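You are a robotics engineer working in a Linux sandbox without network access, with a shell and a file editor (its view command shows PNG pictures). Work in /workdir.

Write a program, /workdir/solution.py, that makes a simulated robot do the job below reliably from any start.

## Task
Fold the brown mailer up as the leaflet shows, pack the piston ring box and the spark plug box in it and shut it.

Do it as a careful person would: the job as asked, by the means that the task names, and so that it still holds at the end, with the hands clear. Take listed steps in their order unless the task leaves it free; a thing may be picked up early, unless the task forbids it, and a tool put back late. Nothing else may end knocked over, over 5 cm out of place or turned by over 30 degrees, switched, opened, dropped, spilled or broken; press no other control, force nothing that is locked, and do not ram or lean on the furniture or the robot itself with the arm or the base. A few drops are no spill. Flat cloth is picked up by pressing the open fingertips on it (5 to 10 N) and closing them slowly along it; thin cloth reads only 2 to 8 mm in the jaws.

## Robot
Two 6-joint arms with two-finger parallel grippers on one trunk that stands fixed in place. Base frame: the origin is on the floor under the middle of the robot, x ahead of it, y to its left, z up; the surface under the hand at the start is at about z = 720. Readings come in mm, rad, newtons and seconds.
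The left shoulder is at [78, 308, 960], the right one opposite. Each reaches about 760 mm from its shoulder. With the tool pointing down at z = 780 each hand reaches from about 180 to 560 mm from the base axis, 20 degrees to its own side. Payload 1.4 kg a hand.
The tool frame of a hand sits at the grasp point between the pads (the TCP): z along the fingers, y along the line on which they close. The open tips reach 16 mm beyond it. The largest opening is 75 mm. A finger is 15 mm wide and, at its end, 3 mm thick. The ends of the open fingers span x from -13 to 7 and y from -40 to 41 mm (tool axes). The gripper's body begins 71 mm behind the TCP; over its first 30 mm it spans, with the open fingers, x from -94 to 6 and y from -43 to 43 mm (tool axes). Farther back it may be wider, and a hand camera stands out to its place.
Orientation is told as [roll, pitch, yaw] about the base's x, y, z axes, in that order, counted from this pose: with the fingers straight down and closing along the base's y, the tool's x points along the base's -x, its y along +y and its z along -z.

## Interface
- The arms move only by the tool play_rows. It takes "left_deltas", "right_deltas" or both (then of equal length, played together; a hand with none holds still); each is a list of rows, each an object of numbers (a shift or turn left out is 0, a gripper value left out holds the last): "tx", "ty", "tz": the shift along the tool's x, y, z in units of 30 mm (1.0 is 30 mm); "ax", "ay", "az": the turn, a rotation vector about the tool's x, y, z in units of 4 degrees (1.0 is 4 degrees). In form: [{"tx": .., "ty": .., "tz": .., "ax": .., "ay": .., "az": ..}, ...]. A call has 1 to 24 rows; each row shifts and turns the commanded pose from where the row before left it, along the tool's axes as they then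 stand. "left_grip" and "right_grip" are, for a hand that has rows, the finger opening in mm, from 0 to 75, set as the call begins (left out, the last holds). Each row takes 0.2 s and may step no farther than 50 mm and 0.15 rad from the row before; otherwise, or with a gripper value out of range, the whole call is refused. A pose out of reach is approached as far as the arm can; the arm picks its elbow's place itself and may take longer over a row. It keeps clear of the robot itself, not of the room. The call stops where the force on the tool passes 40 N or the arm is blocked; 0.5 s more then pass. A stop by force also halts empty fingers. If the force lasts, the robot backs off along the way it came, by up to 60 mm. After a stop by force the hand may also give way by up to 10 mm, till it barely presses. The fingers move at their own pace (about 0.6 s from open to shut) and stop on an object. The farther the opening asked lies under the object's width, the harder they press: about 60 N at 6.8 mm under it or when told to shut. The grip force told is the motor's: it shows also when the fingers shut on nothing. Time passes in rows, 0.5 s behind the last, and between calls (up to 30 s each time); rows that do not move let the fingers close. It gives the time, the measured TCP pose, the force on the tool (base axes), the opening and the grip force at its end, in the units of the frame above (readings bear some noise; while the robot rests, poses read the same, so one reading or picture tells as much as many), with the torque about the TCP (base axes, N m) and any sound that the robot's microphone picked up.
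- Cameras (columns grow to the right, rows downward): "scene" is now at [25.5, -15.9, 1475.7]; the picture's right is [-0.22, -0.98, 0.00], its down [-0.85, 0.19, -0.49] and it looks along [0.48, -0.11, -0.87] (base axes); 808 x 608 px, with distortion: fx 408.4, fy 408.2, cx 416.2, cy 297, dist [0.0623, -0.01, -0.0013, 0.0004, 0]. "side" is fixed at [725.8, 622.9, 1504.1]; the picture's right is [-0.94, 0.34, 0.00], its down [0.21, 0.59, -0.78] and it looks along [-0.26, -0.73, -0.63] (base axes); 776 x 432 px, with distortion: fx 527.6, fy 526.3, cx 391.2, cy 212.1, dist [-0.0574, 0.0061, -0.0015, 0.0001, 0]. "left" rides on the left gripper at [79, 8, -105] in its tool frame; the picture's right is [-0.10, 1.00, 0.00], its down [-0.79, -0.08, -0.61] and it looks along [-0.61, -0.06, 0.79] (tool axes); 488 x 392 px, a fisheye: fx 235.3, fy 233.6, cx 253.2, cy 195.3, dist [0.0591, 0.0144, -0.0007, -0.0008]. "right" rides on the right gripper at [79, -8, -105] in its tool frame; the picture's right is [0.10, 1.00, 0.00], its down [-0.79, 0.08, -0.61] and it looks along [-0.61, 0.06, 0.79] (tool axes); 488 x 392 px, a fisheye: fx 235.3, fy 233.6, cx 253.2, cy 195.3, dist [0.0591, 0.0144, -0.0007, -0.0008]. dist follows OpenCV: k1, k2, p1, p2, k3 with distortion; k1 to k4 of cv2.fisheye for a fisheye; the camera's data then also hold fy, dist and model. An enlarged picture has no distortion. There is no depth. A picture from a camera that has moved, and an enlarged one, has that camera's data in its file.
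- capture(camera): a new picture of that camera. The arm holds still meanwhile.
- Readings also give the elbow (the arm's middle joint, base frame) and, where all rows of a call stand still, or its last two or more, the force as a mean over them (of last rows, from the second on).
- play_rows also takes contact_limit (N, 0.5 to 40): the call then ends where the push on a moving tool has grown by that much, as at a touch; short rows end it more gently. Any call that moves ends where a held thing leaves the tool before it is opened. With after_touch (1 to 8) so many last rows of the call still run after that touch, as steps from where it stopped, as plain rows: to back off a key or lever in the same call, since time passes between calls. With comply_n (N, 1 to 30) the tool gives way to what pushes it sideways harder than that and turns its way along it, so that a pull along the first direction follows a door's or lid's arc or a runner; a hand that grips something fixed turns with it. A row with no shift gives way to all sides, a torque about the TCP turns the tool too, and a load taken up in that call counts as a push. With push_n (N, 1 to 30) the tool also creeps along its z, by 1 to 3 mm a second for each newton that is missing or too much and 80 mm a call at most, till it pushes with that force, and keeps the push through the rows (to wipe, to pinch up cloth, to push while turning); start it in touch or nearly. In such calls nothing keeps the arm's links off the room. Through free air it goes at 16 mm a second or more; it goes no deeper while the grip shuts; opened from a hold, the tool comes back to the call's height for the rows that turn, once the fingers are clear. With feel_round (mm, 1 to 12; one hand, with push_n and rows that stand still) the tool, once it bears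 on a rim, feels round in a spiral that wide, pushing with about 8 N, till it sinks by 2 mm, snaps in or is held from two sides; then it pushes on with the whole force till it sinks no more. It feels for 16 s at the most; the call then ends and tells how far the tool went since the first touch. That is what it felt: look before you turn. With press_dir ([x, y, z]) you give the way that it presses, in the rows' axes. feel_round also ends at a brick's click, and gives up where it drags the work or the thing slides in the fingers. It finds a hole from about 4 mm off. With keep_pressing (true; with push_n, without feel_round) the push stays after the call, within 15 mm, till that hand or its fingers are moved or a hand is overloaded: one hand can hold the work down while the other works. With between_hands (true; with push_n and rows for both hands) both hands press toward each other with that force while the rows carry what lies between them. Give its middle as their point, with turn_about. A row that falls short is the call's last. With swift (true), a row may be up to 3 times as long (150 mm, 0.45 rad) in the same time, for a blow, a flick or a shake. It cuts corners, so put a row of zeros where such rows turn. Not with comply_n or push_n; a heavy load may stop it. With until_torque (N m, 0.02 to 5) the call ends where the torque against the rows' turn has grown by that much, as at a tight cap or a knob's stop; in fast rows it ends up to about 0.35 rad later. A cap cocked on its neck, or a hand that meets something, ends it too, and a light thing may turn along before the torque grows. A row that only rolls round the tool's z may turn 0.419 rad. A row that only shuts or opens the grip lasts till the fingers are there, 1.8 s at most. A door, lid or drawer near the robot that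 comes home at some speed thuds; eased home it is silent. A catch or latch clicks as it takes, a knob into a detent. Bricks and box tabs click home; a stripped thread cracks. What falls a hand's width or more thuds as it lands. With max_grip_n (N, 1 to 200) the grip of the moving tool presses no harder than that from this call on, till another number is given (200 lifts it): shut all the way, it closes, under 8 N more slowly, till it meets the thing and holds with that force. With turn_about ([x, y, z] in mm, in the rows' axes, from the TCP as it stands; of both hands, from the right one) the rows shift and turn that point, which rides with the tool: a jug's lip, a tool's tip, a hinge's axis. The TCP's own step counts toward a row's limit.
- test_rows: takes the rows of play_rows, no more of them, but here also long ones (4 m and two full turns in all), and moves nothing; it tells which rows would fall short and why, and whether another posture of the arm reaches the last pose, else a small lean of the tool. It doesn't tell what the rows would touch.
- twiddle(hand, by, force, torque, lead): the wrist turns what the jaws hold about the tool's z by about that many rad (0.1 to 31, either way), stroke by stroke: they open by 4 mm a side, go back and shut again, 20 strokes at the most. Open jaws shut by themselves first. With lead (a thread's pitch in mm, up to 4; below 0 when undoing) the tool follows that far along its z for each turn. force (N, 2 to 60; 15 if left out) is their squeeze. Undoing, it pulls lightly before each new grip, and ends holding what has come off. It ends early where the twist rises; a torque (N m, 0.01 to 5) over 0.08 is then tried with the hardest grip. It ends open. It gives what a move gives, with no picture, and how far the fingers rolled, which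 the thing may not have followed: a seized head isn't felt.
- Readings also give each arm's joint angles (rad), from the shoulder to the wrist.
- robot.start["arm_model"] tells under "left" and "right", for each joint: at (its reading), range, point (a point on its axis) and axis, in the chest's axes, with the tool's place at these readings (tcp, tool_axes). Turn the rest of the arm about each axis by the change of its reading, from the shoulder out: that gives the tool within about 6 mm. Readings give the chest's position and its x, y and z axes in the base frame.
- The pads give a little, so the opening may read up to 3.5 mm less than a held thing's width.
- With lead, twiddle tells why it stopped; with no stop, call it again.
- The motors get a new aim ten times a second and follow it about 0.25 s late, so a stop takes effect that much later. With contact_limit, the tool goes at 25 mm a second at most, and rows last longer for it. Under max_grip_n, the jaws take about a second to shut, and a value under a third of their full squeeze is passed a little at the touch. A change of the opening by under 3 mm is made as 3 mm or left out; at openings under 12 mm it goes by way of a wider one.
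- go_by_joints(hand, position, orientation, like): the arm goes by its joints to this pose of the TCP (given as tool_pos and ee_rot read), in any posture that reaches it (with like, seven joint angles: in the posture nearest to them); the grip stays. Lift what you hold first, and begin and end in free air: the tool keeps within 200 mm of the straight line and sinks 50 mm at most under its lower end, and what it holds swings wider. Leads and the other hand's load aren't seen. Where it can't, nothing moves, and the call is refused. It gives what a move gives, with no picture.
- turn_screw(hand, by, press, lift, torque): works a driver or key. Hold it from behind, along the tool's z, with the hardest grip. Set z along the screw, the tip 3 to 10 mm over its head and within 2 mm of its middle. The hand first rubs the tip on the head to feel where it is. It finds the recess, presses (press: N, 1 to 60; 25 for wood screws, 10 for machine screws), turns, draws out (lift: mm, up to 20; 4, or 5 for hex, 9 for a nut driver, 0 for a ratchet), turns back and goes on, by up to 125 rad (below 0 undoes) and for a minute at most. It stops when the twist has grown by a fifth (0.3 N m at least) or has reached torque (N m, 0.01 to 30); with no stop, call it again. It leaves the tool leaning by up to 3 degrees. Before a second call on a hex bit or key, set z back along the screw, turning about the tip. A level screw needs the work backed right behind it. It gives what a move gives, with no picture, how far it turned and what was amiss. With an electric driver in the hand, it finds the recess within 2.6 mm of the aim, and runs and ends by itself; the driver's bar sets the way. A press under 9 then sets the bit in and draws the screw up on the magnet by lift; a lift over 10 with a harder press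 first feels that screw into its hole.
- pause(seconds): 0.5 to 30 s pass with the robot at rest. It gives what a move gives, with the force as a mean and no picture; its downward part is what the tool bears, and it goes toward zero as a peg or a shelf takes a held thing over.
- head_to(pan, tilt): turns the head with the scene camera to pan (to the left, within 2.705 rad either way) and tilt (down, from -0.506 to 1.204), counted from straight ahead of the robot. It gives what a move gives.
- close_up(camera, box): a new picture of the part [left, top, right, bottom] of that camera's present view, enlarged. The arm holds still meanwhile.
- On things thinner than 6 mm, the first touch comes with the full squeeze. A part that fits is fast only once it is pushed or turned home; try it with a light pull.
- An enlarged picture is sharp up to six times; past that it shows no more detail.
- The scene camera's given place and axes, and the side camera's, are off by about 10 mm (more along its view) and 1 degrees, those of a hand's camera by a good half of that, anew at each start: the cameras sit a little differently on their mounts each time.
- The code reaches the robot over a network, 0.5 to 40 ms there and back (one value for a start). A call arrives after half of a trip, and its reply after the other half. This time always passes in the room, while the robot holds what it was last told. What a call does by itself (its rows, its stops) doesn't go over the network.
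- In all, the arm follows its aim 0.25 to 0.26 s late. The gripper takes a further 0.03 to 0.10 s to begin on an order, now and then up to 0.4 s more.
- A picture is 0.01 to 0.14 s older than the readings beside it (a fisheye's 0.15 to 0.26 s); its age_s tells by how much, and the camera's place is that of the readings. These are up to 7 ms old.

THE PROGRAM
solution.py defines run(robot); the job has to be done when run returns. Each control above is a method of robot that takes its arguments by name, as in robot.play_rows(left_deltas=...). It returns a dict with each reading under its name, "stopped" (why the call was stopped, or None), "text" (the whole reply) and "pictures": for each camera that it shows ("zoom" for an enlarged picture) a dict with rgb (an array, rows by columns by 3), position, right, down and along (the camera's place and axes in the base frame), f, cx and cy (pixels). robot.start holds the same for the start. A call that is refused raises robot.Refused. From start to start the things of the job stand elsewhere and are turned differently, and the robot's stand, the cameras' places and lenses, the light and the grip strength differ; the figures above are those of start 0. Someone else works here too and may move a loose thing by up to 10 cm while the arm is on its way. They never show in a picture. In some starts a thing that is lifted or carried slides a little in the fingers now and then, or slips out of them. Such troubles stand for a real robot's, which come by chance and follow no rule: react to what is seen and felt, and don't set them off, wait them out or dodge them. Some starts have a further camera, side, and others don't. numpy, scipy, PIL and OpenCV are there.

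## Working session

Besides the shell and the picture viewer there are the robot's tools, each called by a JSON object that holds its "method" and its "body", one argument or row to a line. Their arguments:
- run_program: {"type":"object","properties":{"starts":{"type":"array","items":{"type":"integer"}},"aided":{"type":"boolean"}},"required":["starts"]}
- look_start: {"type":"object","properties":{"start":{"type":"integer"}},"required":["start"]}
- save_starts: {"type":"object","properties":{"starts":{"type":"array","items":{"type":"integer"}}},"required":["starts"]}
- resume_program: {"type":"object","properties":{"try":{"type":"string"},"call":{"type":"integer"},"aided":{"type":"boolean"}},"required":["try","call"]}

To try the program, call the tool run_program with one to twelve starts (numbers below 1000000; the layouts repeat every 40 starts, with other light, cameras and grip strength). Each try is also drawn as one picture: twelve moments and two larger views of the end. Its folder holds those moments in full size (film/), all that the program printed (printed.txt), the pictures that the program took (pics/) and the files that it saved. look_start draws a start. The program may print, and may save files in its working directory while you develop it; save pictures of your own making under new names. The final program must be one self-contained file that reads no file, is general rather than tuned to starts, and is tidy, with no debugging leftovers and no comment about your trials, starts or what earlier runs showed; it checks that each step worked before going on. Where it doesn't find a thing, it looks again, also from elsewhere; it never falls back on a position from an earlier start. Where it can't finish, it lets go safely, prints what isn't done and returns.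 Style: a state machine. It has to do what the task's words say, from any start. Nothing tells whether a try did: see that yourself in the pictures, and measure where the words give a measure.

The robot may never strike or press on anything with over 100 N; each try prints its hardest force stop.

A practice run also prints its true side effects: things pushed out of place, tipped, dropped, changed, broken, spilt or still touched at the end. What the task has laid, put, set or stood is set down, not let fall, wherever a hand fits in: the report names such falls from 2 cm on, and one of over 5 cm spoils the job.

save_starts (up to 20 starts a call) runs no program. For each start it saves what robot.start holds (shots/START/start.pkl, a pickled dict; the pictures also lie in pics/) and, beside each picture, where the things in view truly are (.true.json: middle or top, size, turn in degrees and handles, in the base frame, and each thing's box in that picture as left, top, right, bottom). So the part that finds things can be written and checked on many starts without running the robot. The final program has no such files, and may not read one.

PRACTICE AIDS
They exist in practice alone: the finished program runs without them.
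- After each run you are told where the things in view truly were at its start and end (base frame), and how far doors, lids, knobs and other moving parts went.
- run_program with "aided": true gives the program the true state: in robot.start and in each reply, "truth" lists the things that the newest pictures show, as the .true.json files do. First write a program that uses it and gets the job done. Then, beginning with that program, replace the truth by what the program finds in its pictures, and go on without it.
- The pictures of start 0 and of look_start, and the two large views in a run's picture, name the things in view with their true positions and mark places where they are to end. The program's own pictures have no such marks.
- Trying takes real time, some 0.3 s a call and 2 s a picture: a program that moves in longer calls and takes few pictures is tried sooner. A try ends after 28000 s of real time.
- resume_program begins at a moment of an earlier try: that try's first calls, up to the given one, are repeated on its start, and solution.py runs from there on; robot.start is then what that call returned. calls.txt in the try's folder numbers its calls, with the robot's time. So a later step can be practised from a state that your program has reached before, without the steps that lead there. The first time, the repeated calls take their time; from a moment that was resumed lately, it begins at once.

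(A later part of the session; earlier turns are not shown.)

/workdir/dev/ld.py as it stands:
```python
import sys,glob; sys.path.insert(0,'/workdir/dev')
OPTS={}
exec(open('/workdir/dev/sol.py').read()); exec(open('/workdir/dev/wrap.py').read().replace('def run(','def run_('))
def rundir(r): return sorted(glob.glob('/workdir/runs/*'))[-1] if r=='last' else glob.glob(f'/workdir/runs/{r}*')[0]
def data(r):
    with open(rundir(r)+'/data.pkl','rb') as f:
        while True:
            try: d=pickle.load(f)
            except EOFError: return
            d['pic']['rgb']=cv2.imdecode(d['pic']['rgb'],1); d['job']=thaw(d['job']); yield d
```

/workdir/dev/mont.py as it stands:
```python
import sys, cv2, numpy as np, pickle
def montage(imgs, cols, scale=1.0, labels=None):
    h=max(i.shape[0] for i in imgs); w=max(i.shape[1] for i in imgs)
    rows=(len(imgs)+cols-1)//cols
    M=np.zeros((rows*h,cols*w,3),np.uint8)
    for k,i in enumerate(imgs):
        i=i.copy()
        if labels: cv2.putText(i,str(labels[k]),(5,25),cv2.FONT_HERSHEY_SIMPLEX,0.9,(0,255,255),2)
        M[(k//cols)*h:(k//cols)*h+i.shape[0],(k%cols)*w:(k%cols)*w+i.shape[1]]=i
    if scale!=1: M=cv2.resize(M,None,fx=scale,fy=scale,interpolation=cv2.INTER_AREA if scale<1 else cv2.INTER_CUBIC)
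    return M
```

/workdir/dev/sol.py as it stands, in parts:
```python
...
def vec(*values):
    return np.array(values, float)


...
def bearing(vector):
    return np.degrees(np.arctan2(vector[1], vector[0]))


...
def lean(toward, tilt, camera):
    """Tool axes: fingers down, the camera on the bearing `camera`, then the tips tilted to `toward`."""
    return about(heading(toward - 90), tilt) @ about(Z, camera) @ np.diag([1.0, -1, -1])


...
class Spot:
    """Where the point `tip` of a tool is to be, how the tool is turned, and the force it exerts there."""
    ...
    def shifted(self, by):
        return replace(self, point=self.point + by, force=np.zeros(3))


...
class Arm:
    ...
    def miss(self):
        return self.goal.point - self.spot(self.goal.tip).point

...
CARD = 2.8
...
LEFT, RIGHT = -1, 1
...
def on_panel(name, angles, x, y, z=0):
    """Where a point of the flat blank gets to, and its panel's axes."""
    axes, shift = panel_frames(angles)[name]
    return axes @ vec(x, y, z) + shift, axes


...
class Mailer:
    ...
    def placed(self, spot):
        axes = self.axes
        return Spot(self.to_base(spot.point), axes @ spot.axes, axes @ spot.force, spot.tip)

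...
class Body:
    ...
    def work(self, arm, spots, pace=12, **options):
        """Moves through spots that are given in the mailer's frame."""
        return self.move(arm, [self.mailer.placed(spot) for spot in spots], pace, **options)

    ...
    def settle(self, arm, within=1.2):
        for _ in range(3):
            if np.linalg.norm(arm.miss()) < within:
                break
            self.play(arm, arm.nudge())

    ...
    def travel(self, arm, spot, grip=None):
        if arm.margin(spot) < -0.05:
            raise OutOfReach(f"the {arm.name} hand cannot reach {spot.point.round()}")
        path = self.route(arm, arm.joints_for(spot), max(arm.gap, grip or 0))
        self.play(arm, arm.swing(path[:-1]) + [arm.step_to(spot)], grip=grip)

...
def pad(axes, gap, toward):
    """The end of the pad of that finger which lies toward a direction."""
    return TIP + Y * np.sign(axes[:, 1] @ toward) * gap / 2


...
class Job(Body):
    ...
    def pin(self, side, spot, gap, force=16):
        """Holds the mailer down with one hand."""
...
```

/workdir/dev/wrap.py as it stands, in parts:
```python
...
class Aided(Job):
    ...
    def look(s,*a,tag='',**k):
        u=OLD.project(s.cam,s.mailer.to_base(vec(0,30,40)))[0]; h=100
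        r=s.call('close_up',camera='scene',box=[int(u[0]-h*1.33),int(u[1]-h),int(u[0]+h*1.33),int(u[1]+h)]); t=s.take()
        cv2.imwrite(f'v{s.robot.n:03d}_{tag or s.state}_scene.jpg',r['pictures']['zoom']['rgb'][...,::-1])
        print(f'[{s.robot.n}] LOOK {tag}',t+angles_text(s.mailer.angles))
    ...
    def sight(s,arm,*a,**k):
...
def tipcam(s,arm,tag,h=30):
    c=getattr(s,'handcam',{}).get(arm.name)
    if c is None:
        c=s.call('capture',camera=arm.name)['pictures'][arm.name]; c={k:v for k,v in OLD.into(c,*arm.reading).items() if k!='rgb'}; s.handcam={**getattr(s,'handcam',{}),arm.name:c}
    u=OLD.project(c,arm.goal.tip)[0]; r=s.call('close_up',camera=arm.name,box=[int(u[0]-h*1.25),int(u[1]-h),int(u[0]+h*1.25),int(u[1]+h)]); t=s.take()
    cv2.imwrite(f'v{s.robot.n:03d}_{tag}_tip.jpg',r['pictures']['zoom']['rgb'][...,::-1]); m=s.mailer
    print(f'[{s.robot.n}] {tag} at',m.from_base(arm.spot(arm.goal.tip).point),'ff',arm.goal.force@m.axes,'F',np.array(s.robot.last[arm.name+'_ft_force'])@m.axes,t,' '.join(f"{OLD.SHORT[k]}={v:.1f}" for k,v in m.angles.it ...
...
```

```bash
cd /workdir; cat src/p4_motion.py
```

```text
# ------------------------------------------------------------------ moving

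class Setback(Exception):
    """A step did not go as planned; it can be tried again."""


def rest_spot(name):
    return Spot(vec(290, 420 * SIDES[name], 905), POINTING_DOWN)


def joint_path(corners):
    """Rows of joint angles through the corners, eased at both ends."""
    corners = np.array(corners)
    lengths = abs(np.diff(corners, axis=0) / vec(0.08, 0.08, 0.08, 0.11, 0.11, 0.12)).max(1)
    marks = np.r_[0, np.cumsum(lengths)]
    strides = np.r_[0.5, np.ones(max(0, int(np.ceil(marks[-1] - 1.6)))), 0.6, 0.35, 0.15]
    stations = np.cumsum(strides) / strides.sum() * marks[-1]
    return list(np.transpose([np.interp(stations, marks, joint) for joint in corners.T]))


class Body:
    """Both arms, moved one at a time and kept clear of each other and of the work."""

    def __init__(self, robot):
        self.robot = robot
        self.arms = {side: Arm(name, robot.start) for side, name in ((LEFT, "left"), (RIGHT, "right"))}
        self.mailer = None
        self.parcels = []

    def call(self, control, **arguments):
        reply = getattr(self.robot, control)(**arguments)
        if "left_tool_pos" in reply:
            for arm in self.arms.values():
                arm.read(reply)
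        return reply

    def other(self, arm):
        return self.arms[RIGHT if arm is self.arms[LEFT] else LEFT]

    def play_together(self, commands, **options):
        rows = {arm.name + "_deltas": arm.rows(poses) for arm, poses in commands.items()}
        length = max(map(len, rows.values()))
        rows = {key: some + [{"tx": 0.0}] * (length - len(some)) for key, some in rows.items()}
        for first in range(0, length, 24):
            reply = self.call("play_rows", **{key: some[first:first + 24] for key, some in rows.items()}, **options)
            options = {}
            if reply["stopped"] or "out of reach" in reply["text"]:
                for arm in commands:
                    arm.start_over()
                raise Setback(reply["stopped"] or "a row fell short")
        return reply

    def play(self, arm, commands, grip=None, squeeze=200):
        options = {} if grip is None else {arm.name + "_grip": float(grip), "max_grip_n": float(squeeze)}
        return self.play_together({arm: commands}, **options)

    def move(self, arm, spots, pace=12, **options):
        return self.play(arm, arm.follow(spots, pace), **options)

    def work(self, arm, spots, pace=12, **options):
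        """Moves through spots that are given in the mailer's frame."""
        return self.move(arm, [self.mailer.placed(spot) for spot in spots], pace, **options)

    def set_grip(self, arm, opening, squeeze=200):
        return self.play(arm, [arm.sent] * (6 if squeeze < 200 else 2), grip=opening, squeeze=squeeze)

    def touch_down(self, arm, spot, force):
        """Sets the fingertips gently on a spot (base frame) and presses down."""
        self.move(arm, [spot.shifted(7 * Z)])
        self.settle(arm, 2.5)
        self.play(arm, arm.follow([replace(spot, force=-3 * Z)], 2.5) + arm.follow([replace(spot, force=-force * Z)], 12))

    def settle(self, arm, within=1.2):
        for _ in range(3):
            if np.linalg.norm(arm.miss()) < within:
                break
            self.play(arm, arm.nudge())

    def go_by_joints(self, arm, spot):
        """The one move to an absolute pose; after it the commanded pose is known."""
        (tcp, axes), = arm.follow([spot], np.inf)[-1:]
        turned = Rotation.from_matrix(axes @ POINTING_DOWN).as_euler("xyz")
        self.call("go_by_joints", hand=arm.name, position=tcp.tolist(), orientation=turned.tolist(),
                  like=np.insert(arm.wanted, 2, 0).tolist())
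        arm.sent = tcp, axes

    def clearance(self, arm, q, gap):
        balls, other = arm_balls(arm.name, q, gap), self.other(arm)
        gaps = [(balls[:, 2] - balls[:, 3]).min() - BENCH, gap_to_trunk(balls) - 5,
                gap_between(balls, arm_balls(other.name, other.wanted, other.gap)) - 10]
        gaps += [parcel.gap_to(balls) for parcel in self.parcels if not parcel.held]
        if self.mailer:
            gaps += self.mailer.gaps_to(balls).values()
        return min(gaps)

    def route(self, arm, end, gap):
        """The first of a few ways through the air that keeps clear of everything, else the clearest."""
        def raised(q, by):
            tcp, axes = links(arm.name, q)[:2]
            higher, margin = solve(arm.name, tcp + by * Z, axes)
            return higher if margin > 0.05 else None

        start = arm.wanted
        rest = arm.joints_for(rest_spot(arm.name))
        heights = sorted(product((0, 40, 90, 150), repeat=2), key=sum)
        ways = [[start, raised(start, up), *by, raised(end, down), end] for by in ([], [rest]) for up, down in heights]
        ends = [(links(arm.name, q)[0], self.clearance(arm, q, gap)) for q in (start, end)]
        best, best_slack = None, -np.inf
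        for corners in ways:
            if any(corner is None for corner in corners):
                continue
            path, slack = joint_path(corners), np.inf
            for q in path[:-1]:
                tcp = links(arm.name, q)[0]
                needed = min(22, *(room + 0.1 * np.linalg.norm(tcp - place) - 3 for place, room in ends))
                slack = min(slack, self.clearance(arm, q, gap) - needed)
                if slack < min(best_slack, 0):
                    break
            if slack > best_slack:
                best, best_slack = path, slack
            if slack >= 0:
                break
        return best

    def travel(self, arm, spot, grip=None):
        if arm.margin(spot) < -0.05:
            raise OutOfReach(f"the {arm.name} hand cannot reach {spot.point.round()}")
        path = self.route(arm, arm.joints_for(spot), max(arm.gap, grip or 0))
        self.play(arm, arm.swing(path[:-1]) + [arm.step_to(spot)], grip=grip)

    def rest(self, arm):
        self.travel(arm, rest_spot(arm.name))
```

```bash
cd /workdir; cat src/p5_job.py
```

```text
# ------------------------------------------------------------------ the job

WORK_YAW = -110
TO_FRONT, TO_BACK = 270, 90
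DRAG_POINTS = [(0, 0), (0, 158), (0, 232)] + [(side * x, y) for side in (LEFT, RIGHT) for x, y in
                                              ((180, 0), (115, 0), (102, -77), (102, 77), (97, 163))]


def outward(side):
    """The bearing of one side in the mailer's frame."""
    return 0 if side == RIGHT else 180


def pad(axes, gap, toward):
    """The end of the pad of that finger which lies toward a direction."""
    return TIP + Y * np.sign(axes[:, 1] @ toward) * gap / 2


def between(first, last, share):
    return Mailer(first.centre + (last.centre - first.centre) * share,
                  first.yaw + wrapped(last.yaw - first.yaw) * share)


def steps(first, last, step):
    return np.linspace(first, last, int(np.ceil(abs(last - first) / step)) + 1)


class Job(Body):
    def __init__(self, robot):
        super().__init__(robot)
        self.parcels = [Parcel("piston ring box", vec(66, 55, 16)), Parcel("spark plug box", vec(85, 24, 20))]
        self.state = "find"
        self.pinning = None

    def run(self):
        while self.state != "done":
            self.state = self.step()

    def step(self):
        return getattr(self, self.state)()

    # -------------------------------------------------------------- making room

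    def find(self):
        self.survey()
        normal, offset = self.edge
        x = 388
        y = np.clip((offset + 92 - normal[0] * x) / normal[1], -60, 40)
        self.target = Mailer(vec(x, y, BENCH), WORK_YAW)
        return "park"

    def room_at(self, arm, spot, gap):
        """How comfortable a spot is for an arm: below 0 it is out of reach or too near the trunk."""
        margin = arm.margin(spot)
        if margin < 0.08:
            return margin - 0.08
        return min(margin - 0.08, (gap_to_trunk(arm_balls(arm.name, arm.joints_for(spot), gap)) - 20) / 100, 0.25)

    def grasp_spot(self, parcel, camera, tilt):
        """The hand across a box, its tips tilted away from the camera's side."""
        point = vec(*parcel.centre[:2], BENCH + 4 + 6 * np.sin(np.radians(tilt))) - heading(camera) * tilt / 6
        return Spot(point, lean(camera + 180, tilt, camera))

    def grasps(self, parcel, tilts):
        """The ways to take a box, as (arm, camera bearing, tilt), the best first."""
        found = []
        for arm, quarter, tilt in product(self.arms.values(), range(4), tilts):
            if parcel.size[1 - quarter % 2] > 70:
                continue
            spot = self.grasp_spot(parcel, parcel.yaw + 90 * quarter, tilt)
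            room = min(self.room_at(arm, where, 75) for where in (spot, spot.shifted(45 * Z)))
            if room > 0:
                found.append((room - abs(tilt - 20) / 200 - quarter % 2 * 0.3, arm, parcel.yaw + 90 * quarter, tilt))
        return [way[1:] for way in sorted(found, key=lambda way: -way[0])]

    def out_of_the_way(self, parcel, centre):
        x, y, _ = self.target.from_base(centre)
        radius = np.linalg.norm(parcel.size[:2]) / 2
        if y < 110 + radius and abs(x) < 330 + radius:
            return False
        ball = vec(*centre[:2], BENCH, radius)[None]
        return all(min(between(self.mailer, self.target, share).gaps_to(ball).values()) > 18
                   for share in np.linspace(0, 1, 5))

    def parking_spot(self, parcel, arm, tilt):
        """The hand's spot at the nearest free place on the bench that is out of the way."""
        normal, offset = self.edge
        base, others = arm_base(arm.name), [other for other in self.parcels if other is not parcel]
        places = [vec(x, y, BENCH) for x in range(400, 720, 15) for y in range(-150, 420, 15)]
        for centre in sorted(places, key=lambda place: np.linalg.norm(place - arm_base("left"))):
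            if not 45 < normal @ centre - offset < 350 or any(
                    np.linalg.norm((centre - other.centre)[:2]) < 105 for other in others):
                continue
            spot = self.grasp_spot(replace(parcel, centre=centre), bearing(base - centre), tilt)
            if self.out_of_the_way(parcel, centre) and self.room_at(arm, spot, 75) > 0:
                return spot
        return None

    def take_parcel(self, parcel, arm, camera, tilt):
        spot = self.grasp_spot(parcel, camera, tilt)
        self.travel(arm, spot.shifted(45 * Z), grip=75)
        self.sight(arm)
        self.move(arm, [spot.shifted(20 * Z)])
        self.settle(arm, 2)
        self.move(arm, [spot])
        self.settle(arm, 2)
        self.set_grip(arm, 0, squeeze=14)
        self.tell(arm, "gripped")
        parcel.held = True

    def park(self):
        for parcel in self.parcels:
            if self.out_of_the_way(parcel, parcel.centre) and self.grasps(parcel, [30]):
                continue
            for arm, camera, tilt in self.grasps(parcel, [10, 20, 30, 40, 48]):
                place = self.parking_spot(parcel, arm, tilt)
                if place is not None:
                    break
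            print(parcel.name, arm.name, camera, tilt, place.point)
            self.take_parcel(parcel, arm, camera, tilt)
            self.move(arm, [arm.goal.shifted(32 * Z), place.shifted(32 * Z), place.shifted(5 * Z)], pace=25)
            self.move(arm, [replace(place, force=-2 * Z)], pace=4)
            self.tell(arm, "down")
            self.set_grip(arm, 75)
            parcel.held = False
            self.move(arm, [place.shifted(45 * Z)])
            self.rest(arm)
            self.look_at_parcels()
            print(parcel.centre, parcel.yaw)
        return "drag"

    def drag_spots(self, arm, point, tilt, poses):
        """One fingertip on a point of the blank, for each of the blank's poses."""
        spots = []
        for pose in poses:
            place = pose.to_base(vec(*point, CARD + 6 * abs(np.sin(np.radians(tilt)))))
            away = bearing(place - arm_base(arm.name))
            spots.append(Spot(place, lean(away, tilt, away + 180)))
        return spots

    def drag_holds(self, poses):
        """For both arms the spots from which they can slide the blank through the poses."""
        choices = []
        for arm in self.arms.values():
            holds = []
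            for point in DRAG_POINTS:
                room, tilt = max((min(self.room_at(arm, spot, 0) for spot in self.drag_spots(arm, point, tilt, poses[::4]))
                                  - abs(tilt - 10) / 400, tilt) for tilt in (-20, 10, 30, 48))
                spots = self.drag_spots(arm, point, tilt, poses)
                holds.append((room, point, spots, [arm_balls(arm.name, arm.joints_for(spot), 0) for spot in spots[::4]]))
            choices.append(sorted(holds, key=lambda hold: -hold[0])[:8])

        def merit(pair):
            left, right = pair
            apart = min(gap_between(*balls) for balls in zip(left[3], right[3]))
            spread = np.linalg.norm(np.subtract(left[1], right[1]))
            return min(left[0], right[0], (apart - 30) / 100, (spread - 150) / 500) + spread / 5000

        return [hold[2] for hold in max(product(*choices), key=merit)]

    def drag(self):
        for _ in range(4):
            way = self.target.centre - self.mailer.centre
            if np.linalg.norm(way) < 15 and abs(wrapped(self.target.yaw - self.mailer.yaw)) < 3:
                return "lift_front_wall"
            poses = [between(self.mailer, self.target, share) for share in np.linspace(0, 1, 21)]
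            holds = dict(zip(self.arms.values(), self.drag_holds(poses)))
            for arm, spots in holds.items():
                print(arm.name, self.mailer.from_base(spots[0].point), spots[0].axes[:, 2])
                self.travel(arm, spots[0].shifted(55 * Z), grip=0)
                self.sight(arm)
            for arm, spots in holds.items():
                self.touch_down(arm, spots[0], 7)
            commands = {}
            for arm, spots in holds.items():
                pulls = [unit(new.point - old.point) * min(4.8, 1.5 * step) for step, (old, new) in enumerate(zip(spots, spots[1:]))]
                commands[arm] = [arm.step_to(replace(spot, force=pull - 7 * Z)) for spot, pull in zip(spots, pulls + pulls[-1:])]
            self.play_together(commands)
            for arm in holds:
                self.tell(arm, "dragged")
            self.play_together({arm: arm.follow([spots[-1], spots[-1].shifted(40 * Z)], 15) for arm, spots in holds.items()})
            for arm in holds:
                self.rest(arm)
            self.look()
        return "lift_front_wall"

    # -------------------------------------------------------------- strokes

    def pin(self, side, spot, gap, force=16):
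        """Holds the mailer down with one hand."""
        arm = self.arms[side]
        self.unpin()
        self.make_way(self.other(arm))
        self.travel(arm, self.mailer.placed(spot.shifted(-25 * spot.axes[:, 2])), grip=gap)
        self.sight(arm)
        self.touch_down(arm, self.mailer.placed(spot), force)
        self.tell(arm, "pin")
        self.pinning = side

    def make_way(self, arm):
        side = SIDES[arm.name]
        self.travel(arm, self.mailer.placed(Spot(vec(-side * 215, -20, 150), lean(0, 0, 270 - side * 20))))

    def unpin(self):
        if self.pinning:
            arm, self.pinning = self.arms[self.pinning], None
            self.move(arm, [arm.goal.shifted(0 * Z), arm.goal.shifted(15 * Z)])

    def lift_edge(self, arm, name, point, out, camera, push, lift):
        """Lifts a flat panel by its edge: a pad presses on the edge and carries it up by friction."""
        gap, axes = 32, lean(bearing(-out), 10, camera)
        tip = pad(axes, gap, out)
        edge = vec(*point, 0)
        landing = Spot(edge + 4.5 * out, axes, tip=tip)
        self.travel(arm, self.mailer.placed(landing.shifted(30 * Z)), grip=gap)
        self.sight(arm)
        self.work(arm, [landing.shifted(7 * Z)])
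        self.settle(arm)
        self.tell(arm, "over")
        self.work(arm, [replace(landing, force=-5 * Z)], pace=2.5)
        self.tell(arm, "landed")
        path = [Spot(edge, axes, -down * Z - push * out, tip) for down in (5, 4, 3, 2, 1)]
        for angle in steps(0, 42, 7):
            place, panel = on_panel(name, {**self.mailer.angles, name: angle}, *point)
            path.append(Spot(place - Z, axes, panel @ (lift * min(1, 0.4 + angle / 25) * Z - push * out), tip))
        self.work(arm, path[:5], pace=2)
        self.tell(arm, "pushed")
        self.work(arm, path[5:], pace=5)
        self.tell(arm, "lifted")
        self.look(tag="lifted")
        self.work(arm, [path[-1].shifted(20 * out)])
        self.look()

    def push_spot(self, name, point, out, angle, attitude, force):
        """Where shut fingers carry a panel by its edge or, once it is steep, by its face."""
        edge, panel = on_panel(name, {**self.mailer.angles, name: angle}, *point)
        normal, axes = panel[:, 2], attitude(angle)
        along = axes[:, 2] if axes[:, 2] @ normal < 0 else -panel @ out
        thickness = CARD / 2 + abs(axes[:, 1] @ normal) * 3 + abs(axes[:, 0] @ normal) * 6
        place = edge + 13 * along - thickness * normal
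        place[2] = max(place[2], 3)
        grip = max(0, -1.3 * axes[:, 2] @ normal - 0.3)
        return Spot(place, axes, force * (normal - grip * panel @ out))

    def push_up(self, arm, name, point, out, goal, attitude, force):
        """Bends one hinge beyond `goal` so that it springs back to it."""
        aim = goal + 15
        for _ in range(4):
            now = self.mailer.angles[name]
            if now > goal - 3:
                return
            path = [self.push_spot(name, point, out, angle, attitude, force) for angle in steps(now, aim, 8)]
            first = path[0].shifted(on_panel(name, self.mailer.angles, *point)[1] @ (8 * out - 12 * Z))
            first.point[2] = max(first.point[2], 4)
            if np.linalg.norm(self.mailer.to_base(first.point) - arm.goal.point) > 25 or arm.gap > 5:
                self.travel(arm, self.mailer.placed(first.shifted(-22 * first.axes[:, 2])), grip=0)
                self.sight(arm)
            self.work(arm, [first])
            self.settle(arm, 2.5)
            self.work(arm, path, pace=7)
            self.settle(arm)
            self.tell(arm, "pushed")
            self.look(tag="pushed")
            self.work(arm, [self.push_spot(name, point, out, aim - back, attitude, 0) for back in (15, 30)])
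            self.look()
            aim += np.clip(goal - self.mailer.angles[name], 0, 10)

    # -------------------------------------------------------------- folding

    def lift_front_wall(self):
        self.pin(RIGHT, Spot(vec(28, 36, CARD), lean(185, 46, 5)), 75, force=18)
        self.lift_edge(self.arms[LEFT], "front wall", (-42, -109.4), -Y, 180, 6, 2.3)
        return "front_wall"

    def front_wall(self):
        self.push_up(self.arms[LEFT], "front wall", (-42, -109.4), -Y, 90,
                     lambda angle: lean(TO_BACK, 10 + angle / 4.5, 180), 2.8)
        return "lift_handle"

    def lift_handle(self):
        self.pin(LEFT, Spot(vec(-20, 65, CARD), lean(30, 35, 210)), 50)
        self.lift_edge(self.arms[RIGHT], "right back ear", (128.4, 74), X, TO_FRONT, 4.5, 1)
        self.push_up(self.arms[RIGHT], "right back ear", (128.4, 74), X, 88,
                     lambda angle: lean(180, 28, TO_FRONT), 1.3)
        return "back_wall"

    def back_wall(self):
        """The ear that stands up is the handle by which the back wall is raised."""
        self.pin(LEFT, Spot(vec(-46, -13, CARD), lean(-4, 38, 176)), 0)
        arm, path = self.arms[RIGHT], []
        for angle in steps(self.mailer.angles["back wall"], 98, 7):
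            place, _ = on_panel("right back ear", {**self.mailer.angles, "back wall": angle}, 106, 82)
            force = 4.5 * unit(np.cross(X, place - HALF_DEPTH * Y)) * bool(path)
            path.append(Spot(place, lean(TO_BACK, 10 + 0.43 * angle, TO_FRONT), force))
        self.travel(arm, self.mailer.placed(path[0].shifted(-38 * path[0].axes[:, 2])), grip=30)
        self.sight(arm)
        self.work(arm, path[:1])
        self.settle(arm, 2)
        self.set_grip(arm, 0, squeeze=10)
        self.tell(arm, "pinched")
        self.work(arm, path[1:], pace=6)
        self.tell(arm, "steered")
        self.settle(arm, 3)
        self.tell(arm, "steered")
        self.look(tag="steered")
        self.peek()
        self.work(arm, [path[-3].shifted(0 * Z)])
        self.set_grip(arm, 25)
        self.work(arm, [path[-3].shifted(-45 * path[-3].axes[:, 2])])
        self.look()
        return "right_ears"

    def ears(self, side):
        for name, y in (("front ear", -78), ("back ear", 78)):
            self.push_up(self.arms[side], sided(side, name), (side * 128.4, y), side * X, 90,
                         lambda angle: lean(outward(-side), 50, TO_FRONT), 1.3)

    def pin_inside(self, side):
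        self.pin(side, Spot(vec(side * 26, -8, CARD), lean(90 + side * 40, 21, 270 - side * 5)), 0)

    def right_ears(self):
        self.ears(RIGHT)
        return "left_ears"

    def left_ears(self):
        self.pin_inside(RIGHT)
        self.ears(LEFT)
        return "done"


def run(robot):
    Job(robot).run()
```

```bash
cd /workdir; cat dev/wrap.py dev/build.py dev/exp.py
```

```text
import sys,os,pickle,glob,time,types,json
sys.path.insert(0,'/workdir/dev')
import lab as OLD
np.set_printoptions(precision=1,suppress=True,linewidth=200)
LONG={v:k for k,v in OLD.SHORT.items()}
class Tap:
    "counts calls, keeps truth, saves pictures with their context"
    def __init__(s,robot,n=0): s.r=robot; s.start=robot.start; s.n=n; s.fresh={}; s.job=None; s.last=robot.start
    def __getattr__(s,name):
        def f(**kw):
            s.n+=1; r=getattr(s.r,name)(**kw)
            for l in r['text'].split('\n'):
                if any(w in l for w in('sound','heard','out of reach','click','thud')): print(f'   [{s.n}] TEXT',l[:200])
            if r.get('stopped'): print(f'   [{s.n}] STOP',r['stopped'])
            if 'left_tool_pos' in r: s.last=r
            if name=='play_rows' and s.job:
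              for a in [a for a in s.job.arms.values() if a.name+'_deltas' in kw]:
                a.read(r); A=s.job.mailer.axes if s.job.mailer else np.eye(3); o=s.job.mailer.centre if s.job.mailer else 0
                with open('log.txt','a') as fh: print(f"[{s.n}] {a.name[0]} n{len(kw[a.name+'_deltas'])} goal",(a.goal.point-o)@A,'ff',a.goal.force@A,'miss',a.miss()@A,'rot',np.degrees(turn_vector(a.goal.axes@a.spot().axes.T))@A,'F',np.array(r[a.name+'_ft_force'])@A,'g',a.gap,'| lead',np.degrees(a.lead),'lack',np.degrees(a.wanted-a.joints()),file=fh)
            if r.get('pictures') and name in('capture','close_up'):
                s.fresh={t['name']:t for t in r.get('truth',[])}
                for k,c in r['pictures'].items():
                    j=s.job; c=dict(c); c['rgb']=cv2.imencode('.png',c['rgb'])[1]
                    with open('data.pkl','ab') as fh: pickle.dump(dict(n=s.n,name=name,kw=kw,pic=c,truth=s.fresh,state=j.state,job=freeze(j)),fh)
            return r
        return f
class P(pickle.Pickler):
    def persistent_id(s,o):
        if isinstance(o,Tap): return 'tap'
        if isinstance(o,type) and globals().get(o.__name__) is o and o.__module__==Tap.__module__: return 'C'+o.__name__
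def freeze(o):
    import io,copyreg
    def enc(x,memo):
        if id(x) in memo: return memo[id(x)]
        if isinstance(x,Tap): return None
        if type(x).__module__==Tap.__module__:
            d=memo[id(x)]={'__class':type(x).__name__}; d.update({k:enc(v,memo) for k,v in vars(x).items()}); return d
        if type(x) is dict: return {k:enc(v,memo) for k,v in x.items()}
        if type(x) in(list,tuple): return type(x)(enc(v,memo) for v in x)
        return x
    return pickle.dumps(enc(o,{}))
def thaw(b):
    def dec(x,memo):
        if id(x) in memo: return memo[id(x)]
        if type(x) is dict and '__class' in x:
            o=memo[id(x)]=object.__new__(globals()[x['__class']]); o.__dict__.update({k:dec(v,memo) for k,v in x.items() if k!='__class'}); return o
        if type(x) is dict: return {k:dec(v,memo) for k,v in x.items()}
        if type(x) in(list,tuple): return type(x)(dec(v,memo) for v in x)
        return x
    return dec(pickle.loads(b),{})
def angles_text(A): return ' '.join(f"{OLD.SHORT[k]}={v:.0f}" for k,v in A.items() if abs(v)>1.5)
class Aided(Job):
    def take(s):
        T=s.robot.fresh; m=T.get('brown mailer')
        if m:
            if s.mailer is None: s.mailer=Mailer(None,0)
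            s.mailer.centre=vec(*m['centre'][:2],720); s.mailer.yaw=m['yaw']
        for k in NAMES[1:]:
            if 'brown mailer '+k in T and s.mailer: s.mailer.angles[k]=T['brown mailer '+k]['now']
        for p in s.parcels:
            if p.name in T: p.centre=vec(*T[p.name]['centre']); p.yaw=T[p.name]['yaw']
        return f"box {m['centre'][0]:.0f},{m['centre'][1]:.0f},{m['centre'][2]-721:.0f} {m['yaw']:.0f} t{m['tilt']} | " if m else ''
    def survey(s):
        s.mount={a.name:OLD.fit_mount(OLD.into(s.robot.start['pictures'][a.name],*a.reading))[0] for a in s.arms.values()}
        for a in s.arms.values(): s.go_by_joints(a,rest_spot(a.name))
        s.call('head_to',pan=-0.05,tilt=1.05); s.cam={k:v for k,v in s.call('capture',camera='scene')['pictures']['scene'].items() if k!='rgb'}; s.take()
        s.edge=(heading(-45),float(OPTS.get('e',170))/2**.5)
    def look(s,*a,tag='',**k):
        u=OLD.project(s.cam,s.mailer.to_base(vec(0,30,40)))[0]; h=100
        r=s.call('close_up',camera='scene',box=[int(u[0]-h*1.33),int(u[1]-h),int(u[0]+h*1.33),int(u[1]+h)]); t=s.take()
        cv2.imwrite(f'v{s.robot.n:03d}_{tag or s.state}_scene.jpg',r['pictures']['zoom']['rgb'][...,::-1])
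        print(f'[{s.robot.n}] LOOK {tag}',t+angles_text(s.mailer.angles))
    def peek(s,tag=''):
        if 'side' not in getattr(s,'nocam',()):
            if not hasattr(s,'sidecam'): s.sidecam={k:v for k,v in s.call('capture',camera='side')['pictures']['side'].items() if k!='rgb'}
            u=OLD.project(s.sidecam,s.mailer.to_base(vec(0,30,50)))[0]; h=75
            r=s.call('close_up',camera='side',box=[int(u[0]-h*1.33),int(u[1]-h),int(u[0]+h*1.33),int(u[1]+h)]); s.take()
            cv2.imwrite(f'v{s.robot.n:03d}_{tag or s.state}_side.jpg',r['pictures']['zoom']['rgb'][...,::-1])
    def look_at_parcels(s,*a,**k): s.call('capture',camera='scene'); s.take()
    def sight(s,arm,*a,**k):
        h=arm.name; cam=s.call('capture',camera=h)['pictures'][h]; t=s.take(); m=s.mailer; ang={OLD.SHORT[k]:v for k,v in m.angles.items()}
        c=OLD.into(cam,*arm.reading); c=OLD.moved(c,s.mount[h],c['position']); q=arm.joints(); pt,Rt=links(h,q)[:2]
        w=OLD.into(OLD.into(c,-Rt.T@pt,Rt.T),m.centre,m.axes); occ=np.zeros(cam['rgb'].shape[:2],np.uint8)
        for sg in (1,-1):
            Q=np.array([(6,0,16),(-6,0,16),(6,3,16),(6,24,-48),(6,0,-68),(-75,0,-60),(6,24,-68)])+[0,arm.gap/2,0]
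            cv2.fillConvexPoly(occ,cv2.convexHull(OLD.project(c,Q*[1,sg,1]).astype(np.int32)),1)
        occ[315:]=1; occ=cv2.dilate(occ,np.ones((7,7),np.uint8)); o=s.other(arm)
        S=arm_balls(o.name,o.joints(),o.gap); C=m.from_base(S[:,:3]); v=C-w['position']; D=np.linalg.norm(v,axis=1)
        for u,r,ok in zip(OLD.project(w,C),(S[:,3]+5)/D*w['f'],v@w['along']>0.2*D):
            if ok: cv2.circle(occ,tuple(u.astype(int)),int(r),1,-1)
        first=not arm.offset.any()
        w1,info=OLD.fit_camera(w,ang,reach=(30,20,12,8,5,3,3) if first else (12,8,5,3,3),sig=(8,.06) if first else (3,.015),occ=occ)
        Rb=np.c_[w1['right'],w1['down'],w1['along']]@np.c_[c['right'],c['down'],c['along']].T; pb=w1['position']-Rb@c['position']; old=arm.spot(arm.goal.tip).point
        if info['inl']>40: arm.offset=arm.offset+solve(h,m.to_base(pb),m.axes@Rb)[0]-q
        cv2.imwrite(f'v{s.robot.n:03d}_{s.state}_{h}.jpg',OLD.overlay(w1,ang))
        print(f'[{s.robot.n}] SIGHT',h[0],'corr',(arm.spot(arm.goal.tip).point-old)@m.axes,'inl',info['inl'],'/',info['n'])
def tell(s,arm,tag=''):
    m=s.mailer; print(f'   [{s.robot.n}] {tag} {arm.name[0]} goal',m.from_base(arm.goal.point),'miss',arm.miss()@m.axes,'F',np.array(s.robot.last[arm.name+'_ft_force'])@m.axes,'gap',arm.gap)
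Job.tell=tell
exec(open('/workdir/dev/exp.py').read())
def run(robot):
    if OPTS['src']:
        src=glob.glob(f"/workdir/runs/{OPTS['src']}*")[0]; job=thaw(pickle.load(open(src+'/state.pkl','rb'))[OPTS['call']]); tap=job.robot=Tap(robot,OPTS['call'])
        if OPTS['state']: job.state=OPTS['state']
        if 'target' in OPTS: x,y,a=eval(OPTS['target']); job.target=Mailer(vec(x,y,720),a)
    else:
        tap=Tap(robot); job=(Aided if OPTS['mode']=='aid' else Job)(tap)
    tap.job=job; hist={}; step=type(job).step
    def logged(s):
        hist[tap.n]=freeze(s); pickle.dump(hist,open('state.pkl','wb'))
        if s.state==OPTS.get('stop'): print(f'== [{tap.n}] stop before',s.state); raise SystemExit
        print(f'== [{tap.n}]',s.state); return step(s)
    type(job).step=logged
    try: job.run()
    except SystemExit: pass
def tipcam(s,arm,tag,h=30):
    c=getattr(s,'handcam',{}).get(arm.name)
    if c is None:
        c=s.call('capture',camera=arm.name)['pictures'][arm.name]; c={k:v for k,v in OLD.into(c,*arm.reading).items() if k!='rgb'}; s.handcam={**getattr(s,'handcam',{}),arm.name:c}
    u=OLD.project(c,arm.goal.tip)[0]; r=s.call('close_up',camera=arm.name,box=[int(u[0]-h*1.25),int(u[1]-h),int(u[0]+h*1.25),int(u[1]+h)]); t=s.take()
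    cv2.imwrite(f'v{s.robot.n:03d}_{tag}_tip.jpg',r['pictures']['zoom']['rgb'][...,::-1]); m=s.mailer
    print(f'[{s.robot.n}] {tag} at',m.from_base(arm.spot(arm.goal.tip).point),'ff',arm.goal.force@m.axes,'F',np.array(s.robot.last[arm.name+'_ft_force'])@m.axes,t,' '.join(f"{OLD.SHORT[k]}={v:.1f}" for k,v in m.angles.items() if abs(v)>.5))
Job.tipcam=tipcam
"""build.py [final | aid [TRY CALL [STATE]]] [-s STOPSTATE] : concatenates src into solution.py"""
import sys,glob,json
a=sys.argv[1:]; opts={}
while len(a)>1 and a[-2].startswith('--'): opts[a[-2][2:]]=a[-1]; a=a[:-2]
code=''.join(open(f).read() for f in sorted(glob.glob('/workdir/src/p*.py')))
open('/workdir/dev/sol.py','w').write(code)
if a and a[0]!='final':
    opts.update(mode=a[0],src=a[1] if len(a)>1 else None,call=int(a[2]) if len(a)>2 else None,state=a[3] if len(a)>3 else None)
    code+=f"\nOPTS={opts!r}\n"+open('/workdir/dev/wrap.py').read()
if a: open('/workdir/solution.py','w').write(code)
def exp(self):
    self.pin(RIGHT, Spot(vec(28, 36, CARD), lean(185, 46, 5)), 75, force=22)
    arm,name,point,out,camera=self.arms[LEFT], "front wall", (-42, -109.4), -Y, 180
    for tilt,push,gap in ((10,6,45),(10,3,45),(22,5,32),(4,5,60)):
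        print('tilt',tilt,'push',push)
        axes = lean(bearing(-out), tilt, camera); tip = pad(axes, gap, out); edge = vec(*point, 0)
        landing = Spot(edge + 4.5 * out, axes, tip=tip)
        self.travel(arm, self.mailer.placed(landing.shifted(30 * Z)), grip=gap); self.sight(arm)
        self.work(arm, [landing.shifted(7 * Z)]); self.settle(arm)
        self.work(arm, [replace(landing, force=-5 * Z)], pace=2.5)
        self.work(arm,[Spot(edge, axes, -down * Z - push * out, tip) for down in (5,3,1)],pace=2)
        for angle in (0,1.5,3,5,8,12,17,23,30):
            place, panel = on_panel(name, {**self.mailer.angles, name: angle}, *point)
            self.work(arm,[Spot(place - Z, axes, panel @ (min(2.3,0.15*angle) * Z - push * out), tip)],pace=3); self.tipcam(arm,f't{tilt}p{push}a{angle}')
            if arm.miss()@self.mailer.axes@out>9: break
        self.work(arm,[Spot(vec(-42,-125,45),axes,tip=tip)]); self.look()
        if self.mailer.angles[name]>3: break
    return 'done'
Job.exp=exp
```

```bash
cd /workdir; cut -c1-150 runs/035_start5/printed.txt | head -50; cat dev/chk.py; cat dev/see.py
```

```text
== [113] exp
[116] SIGHT r corr [-1.5  4.5  4.7] inl 101 / 119
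   [118] pin r goal [28.  36.   2.8] miss [  3.7 -10.1  -6.1] F [-0.2  0.2 24.7] gap 74.8
tilt 10 push 6
[120] SIGHT l corr [ 3.  -4.1 -4.9] inl 175 / 218
[127] t10p6a0 at [ -38.2 -112.5   -1.6] ff [-0.  6.  0.] F [ 0.8 -8.4  0.7] box 398,22,0 -97 t0 |  
[129] t10p6a1.5 at [ -38.6 -113.3   -1.6] ff [-0.   6.   0.1] F [ 0.7 -6.2 -2.8] box 398,22,0 -97 t0 |  F=1.5
[131] t10p6a3 at [ -39.  -113.1    0.6] ff [0.  6.  0.1] F [-0.1 -6.7 -2.4] box 398,22,0 -97 t0 |  F=3.6
[133] t10p6a5 at [ -38.7 -113.2    2.9] ff [0.  6.  0.2] F [-0.  -7.1 -2.1] box 398,22,0 -97 t0 |  F=5.9
[135] t10p6a8 at [ -39.4 -112.9    6.6] ff [0.  6.1 0.4] F [ 1.2 -4.  -2. ] box 399,22,0 -97 t0 |  F=9.4
[137] t10p6a12 at [-28.9 -72.4  24.9] ff [0.  6.2 0.5] F [ 1.2 -1.7 -1.3] box 399,22,0 -97 t0 |  
[139] LOOK  box 399,22,0 -97 t0 | 
tilt 10 push 3
[141] SIGHT l corr [3.6 2.7 0.3] inl 214 / 235
[149] t10p3a0 at [ -38.2 -108.7   -0.2] ff [-0.  3.  0.] F [ 0.1 -4.8 -0.9] box 399,22,0 -97 t0 |  
[151] t10p3a1.5 at [ -38.6 -109.7    0.7] ff [-0.   3.   0.1] F [ 0.4 -2.1 -2.6] box 399,22,0 -97 t0 |  F=2.8
[153] t10p3a3 at [ -38.7 -109.7    2.6] ff [0.  3.  0.3] F [-0.8 -3.2 -2.7] box 399,22,0 -97 t0 |  F=4.7
[155] t10p3a5 at [ -39.1 -109.5    4.3] ff [-0.   3.1  0.5] F [ 1.2 -2.5 -3.3] box 399,22,0 -97 t0 |  F=6.3
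[157] t10p3a8 at [-32.1 -84.7  18.1] ff [0.  3.1 0.8] F [ 1.   1.3 -0.4] box 399,22,0 -97 t0 |  
[159] LOOK  box 399,22,0 -97 t0 | 
tilt 22 push 5
[161] SIGHT l corr [-0.4 -3.  -0.7] inl 254 / 287
[167] t22p5a0 at [ -39.4 -111.8   -0.1] ff [-0.  5.  0.] F [ 0.2 -6.4  0.1] box 399,22,0 -97 t0 |  
[169] t22p5a1.5 at [ -40.3 -112.5   -0.4] ff [-0.   5.   0.1] F [ 1.7 -6.7 -2.4] box 399,22,0 -97 t0 |  F=1.5
[171] t22p5a3 at [ -40.3 -112.6    1.5] ff [0.  5.  0.2] F [ 1.  -5.5 -1. ] box 399,22,0 -97 t0 |  F=3.7
[173] t22p5a5 at [ -40.5 -112.6    3.3] ff [0.  5.  0.3] F [-0.1 -5.4 -2.4] box 399,22,0 -97 t0 |  F=5.3
[175] t22p5a8 at [ -40.7 -112.2    6.1] ff [0.  5.1 0.5] F [ 0.7 -5.1 -2.8] box 399,22,0 -97 t0 |  F=8.1
[177] t22p5a12 at [-25.8 -75.3  29.9] ff [0.  5.3 0.7] F [ 1.3  1.2 -0.8] box 400,22,0 -97 t0 |  
[179] LOOK  box 400,22,0 -97 t0 | 
tilt 4 push 5
[181] SIGHT l corr [-1.1  2.3  0.8] inl 204 / 263
[189] t4p5a0 at [ -44.  -111.3   -0.1] ff [-0.  5.  0.] F [ 1. -5. -1.] box 400,22,0 -97 t0 |  F=1.0
[191] t4p5a1.5 at [ -44.7 -112.1   -0.5] ff [-0.   5.   0.1] F [-1.1 -5.5 -2.6] box 400,22,0 -97 t0 |  F=2.5
[193] t4p5a3 at [ -44.8 -112.1    2.2] ff [0.  5.  0.2] F [-0.9 -5.7 -2.3] box 400,22,0 -97 t0 |  F=5.0
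[195] t4p5a5 at [ -44.9 -112.     3.2] ff [0.  5.  0.3] F [-0.9 -5.  -1.9] box 400,22,0 -97 t0 |  F=6.0
[197] t4p5a8 at [ -45.  -111.4    7.4] ff [0.  5.1 0.5] F [ 0.2 -5.1 -3. ] box 400,22,0 -97 t0 |  F=10.4
[199] t4p5a12 at [-40.  -95.7  14. ] ff [-0.1  5.3  0.7] F [ 0.3 -2.6 -2.6] box 400,22,0 -98 t0 |  
[201] LOOK  box 400,22,0 -98 t0 | 
from ld import *
POSES=[Mailer(vec(385,29,720),-110),Mailer(vec(388,-60,720),-110),Mailer(vec(400,0,720),-90),Mailer(vec(450,0,720),-90),Mailer(vec(400,-50,720),-125)]
def ang(**k): return {**dict.fromkeys(NAMES[1:],0.),**{LONG[a]:v for a,v in k.items()}}
POSES=[Mailer(vec(400,20,720),-95),Mailer(vec(400,-80,720),-100),Mailer(vec(400,45,720),-90),Mailer(vec(440,0,720),-90)]
def balls_in(side,spot,gap,m):
    "true and commanded balls, margin"
    name='left' if side<0 else 'right'; s=m.placed(spot); q,mg=solve(name,s.tcp,s.axes); P,A=links(name,q)[2:]
    load=np.cross(A,(s.point-P)/1000)@s.force; qc=q+load*(FLEX+1/GAINS); mg=min(mg,(qc-LOW).min(),(HIGH-qc).min())
    lim=np.r_[qc-LOW,HIGH-qc]; return arm_balls(name,q,gap),arm_balls(name,qc,gap),mg,(lim.argmin()%6+1 if lim.min()<=mg+1e-9 else 'r')
def chk(tag,side,spot,gap,angles=None,other=None,poses=None):
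    out=[]; poses=poses or POSES
    for m in poses:
        b,c,mg,j=balls_in(side,spot,gap,m); t=f"{mg:5.2f}({j}) t{gap_to_trunk(c):4.0f}"
        if other: ob,oc,*_=balls_in(-side,*other,m); t+=f" o{gap_between(b,ob):4.0f}{gap_between(c,oc):4.0f}"
        out.append(t)
    m=replace(poses[0],angles=angles or ang()); b=balls_in(side,spot,gap,m)[0]
    g=m.gaps_to(np.delete(b,[0,9],0)); near=' '.join(f"{OLD.SHORT.get(k,k)}:{v:.0f}" for k,v in sorted(g.items(),key=lambda kv:kv[1])[:3])
    print(f"{tag:14s}",' | '.join(out),'||',near,'z',f"{(b[18:,2]-b[18:,3]).min()-720:.0f}")
def best_pin(side,work,states,gap=75,xs=range(-60,61,15),ys=range(-30,31,15),bonus=lambda x,y:0,top=4,tilts=(20,35,48),cap=30,cams=range(150,391,15)):
    WB=[[np.vstack(x) for x in zip(*[balls_in(-side,s,g,m)[:2] for s,g in work])] for m in POSES]; res=[]
    for cam,tilt,d in product(cams,tilts,(0,-45,45,-90,90)):
        if d and gap>10: continue
        ax=lean(cam+180+d,tilt,cam)
        for x,y in product(xs,ys):
            sp=Spot(vec(x,y,3),ax,-20*Z)
            b=balls_in(side,sp,gap,POSES[0])[0]; pg=min([99]+[v for a in states for k,v in replace(POSES[0],angles=a).gaps_to(b).items() if panel_frames(a)[k][0][2,2]<.99])
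            if pg<3: continue
            og=99; mg=9
            for m,w in zip(POSES,WB):
                b,c,g,_=balls_in(side,sp,gap,m); og=min(og,gap_between(b,w[0]),gap_between(c,w[1]),gap_to_trunk(c)); mg=min(mg,g)
            res.append((min(pg*2.5,og,mg*100,cap)+bonus(x,y)-tilt/100,(x,y),'cam',cam,'tilt',tilt,'d',d,'panel',round(pg),'arm',round(og),'reach',round(mg,2)))
    for r in sorted(res,reverse=True)[:top]: print('   ',round(r[0],1),*r[1:])
def part(i): return 'tip' if i<18 and i%9<4 else 'fing' if i<18 else 'body' if i<27 else 'motor' if i<31 else 'stalk' if i<35 else 'cam' if i==35 else ('j5','j5','wrist','knuckle')[i-36] if i<40 else 'fore'
def why(tag,side,spot,gap,work,angles,m=None):
    m=m or POSES[0]; b,c,mg,j=balls_in(side,spot,gap,m); out=[]
    for s,g in work:
        for mine,o,t in zip((b,c),balls_in(-side,s,g,m),'tc'):
            G=np.linalg.norm(mine[:,None,:3]-o[None,:,:3],axis=2)-mine[:,None,3]-o[None,:,3]; i,k=np.unravel_index(G.argmin(),G.shape); out.append((round(G.min()),t,part(i),part(k),len(out)//2))
    M=replace(m,angles=angles); P=sorted((round(v),OLD.SHORT[k],part(i)) for i in range(len(b)) for k,v in M.gaps_to(b[i:i+1]).items() if panel_frames(angles)[k][0][2,2]<.99)
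    print(tag,f'{mg:.2f}',min(out),P[:3],'z',round((b[18:,2]-b[18:,3]).min()-720))
def search_pin(side,work,states,gap,x0,lo,hi,bonus=lambda x:0,force=16,n=500):
    WB=[[np.vstack(x) for x in zip(*[balls_in(-side,s,g,m)[:2] for s,g in work])] for m in POSES]; rng=np.random.default_rng(0)
    up=[[k for k,f in panel_frames(a).items() if f[0][2,2]<.99] for a in states]
    def f(x):
        sp=Spot(vec(x[0],x[1],3),lean(x[2],x[3],x[4]),-force*Z); b=balls_in(side,sp,gap,POSES[0])[0]; pg=99; og=99; mg=9
        for a,u in zip(states,up):
            g=replace(POSES[0],angles=a).gaps_to(b); pg=min([pg]+[g[k]+5*(k in('lid','tuck flap') or 'wing' in k) for k in u])
        for m,w in zip(POSES,WB):
            b,c,g,_=balls_in(side,sp,gap,m); og=min(og,gap_between(b,w[0]),gap_between(c,w[1]),gap_to_trunk(c)); mg=min(mg,g)
        return min(pg*3,og,mg*100,40)+bonus(x),round(pg),round(og),round(mg,2)
    x=vec(*x0); best=f(x)
    for i in range(n):
        y=np.clip(x+rng.normal(size=5)*[6,4,15,5,15]*rng.choice([.3,1,2]),lo,hi); r=f(y)
        if r[0]>best[0]: x,best=y,r
    print('  x,y,toward,tilt,cam',x.round(),best)
import sys,glob,os; sys.path.insert(0,'/workdir/dev')
from mont import *
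run=sorted(glob.glob('/workdir/runs/*'))[-1] if sys.argv[1]=='last' else glob.glob(f'/workdir/runs/{sys.argv[1]}*')[0]
pat=sys.argv[2] if len(sys.argv)>2 else ''
F=[f for f in sorted(glob.glob(run+'/v*.jpg')) if any(p in os.path.basename(f) for p in pat.split(','))]
if len(sys.argv)>4: F=eval('F['+sys.argv[4]+']')
cols=int(sys.argv[3]) if len(sys.argv)>3 else 3
imgs=[cv2.imread(f) for f in F]
imgs=[cv2.resize(i,(640,int(640*i.shape[0]/i.shape[1])),interpolation=cv2.INTER_AREA) for i in imgs]
imgs=[(255*(i/255.)**0.7).astype(np.uint8) for i in imgs]
M=montage(imgs,cols,1,[os.path.basename(f)[1:-4] for f in F])
k=min(1,1600/M.shape[1],1300/M.shape[0])
cv2.imwrite('/workdir/view/a.png',cv2.resize(M,None,fx=k,fy=k,interpolation=cv2.INTER_AREA)); print(run,len(F))
```

```bash
cd /workdir; ls runs | tr '\n' ' '; cat > dev/exp.py <<'EOF'
def exp(self):
    self.pin(RIGHT, Spot(vec(28, 36, CARD), lean(185, 46, 5)), 75, force=30)
    arm,name,point,out,camera=self.arms[LEFT], "front wall", (-42, -109.4), -Y, 180
    for tilt,push,gap in ((6,11,50),(35,8,50),(-4,9,50)):
        print('tilt',tilt,'push',push)
        axes = lean(bearing(-out), tilt, camera); tip = pad(axes, gap, out); edge = vec(*point, 0)
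        landing = Spot(edge + 4.5 * out, axes, tip=tip)
        self.travel(arm, self.mailer.placed(landing.shifted(30 * Z)), grip=gap); self.sight(arm)
        self.work(arm, [landing.shifted(7 * Z)]); self.settle(arm)
        self.work(arm, [replace(landing, force=-5 * Z)], pace=2.5)
        self.work(arm,[Spot(edge, axes, -down * Z - push * out, tip) for down in (5,3,1)],pace=2)
        for angle in (4,8,11,14,18,23,30,38):
            place, panel = on_panel(name, {**self.mailer.angles, name: angle}, *point)
            self.work(arm,[Spot(place - Z, axes, panel @ (min(2.3,0.15*angle) * Z - push * out), tip)],pace=1.2); self.tipcam(arm,f't{tilt}p{push}a{angle}',h=22)
            if arm.miss()@self.mailer.axes@out>9: break
        self.work(arm,[Spot(vec(-42,-125,45),axes,tip=tip)]); self.look()
        if self.mailer.angles[name]>3: break
    return 'done'
Job.exp=exp
EOF
python3 dev/build.py aid 029 113 exp
```

```text
003_start0 004_start0 005_start2 006_start2 007_start6 008_start6 009_start23 010_start23 011_start23 012_start10 012_start23 013_start23 014_start23 015_start23 016_start23 017_start23 018_start23 019_start23 020_start23 021_start23 022_start23 023_start23 024_start5 025_start5 026_start5 027_start5 028_start5 029_start5 030_start5 031_start5 032_start5 033_start5 034_start5 035_start5 
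```

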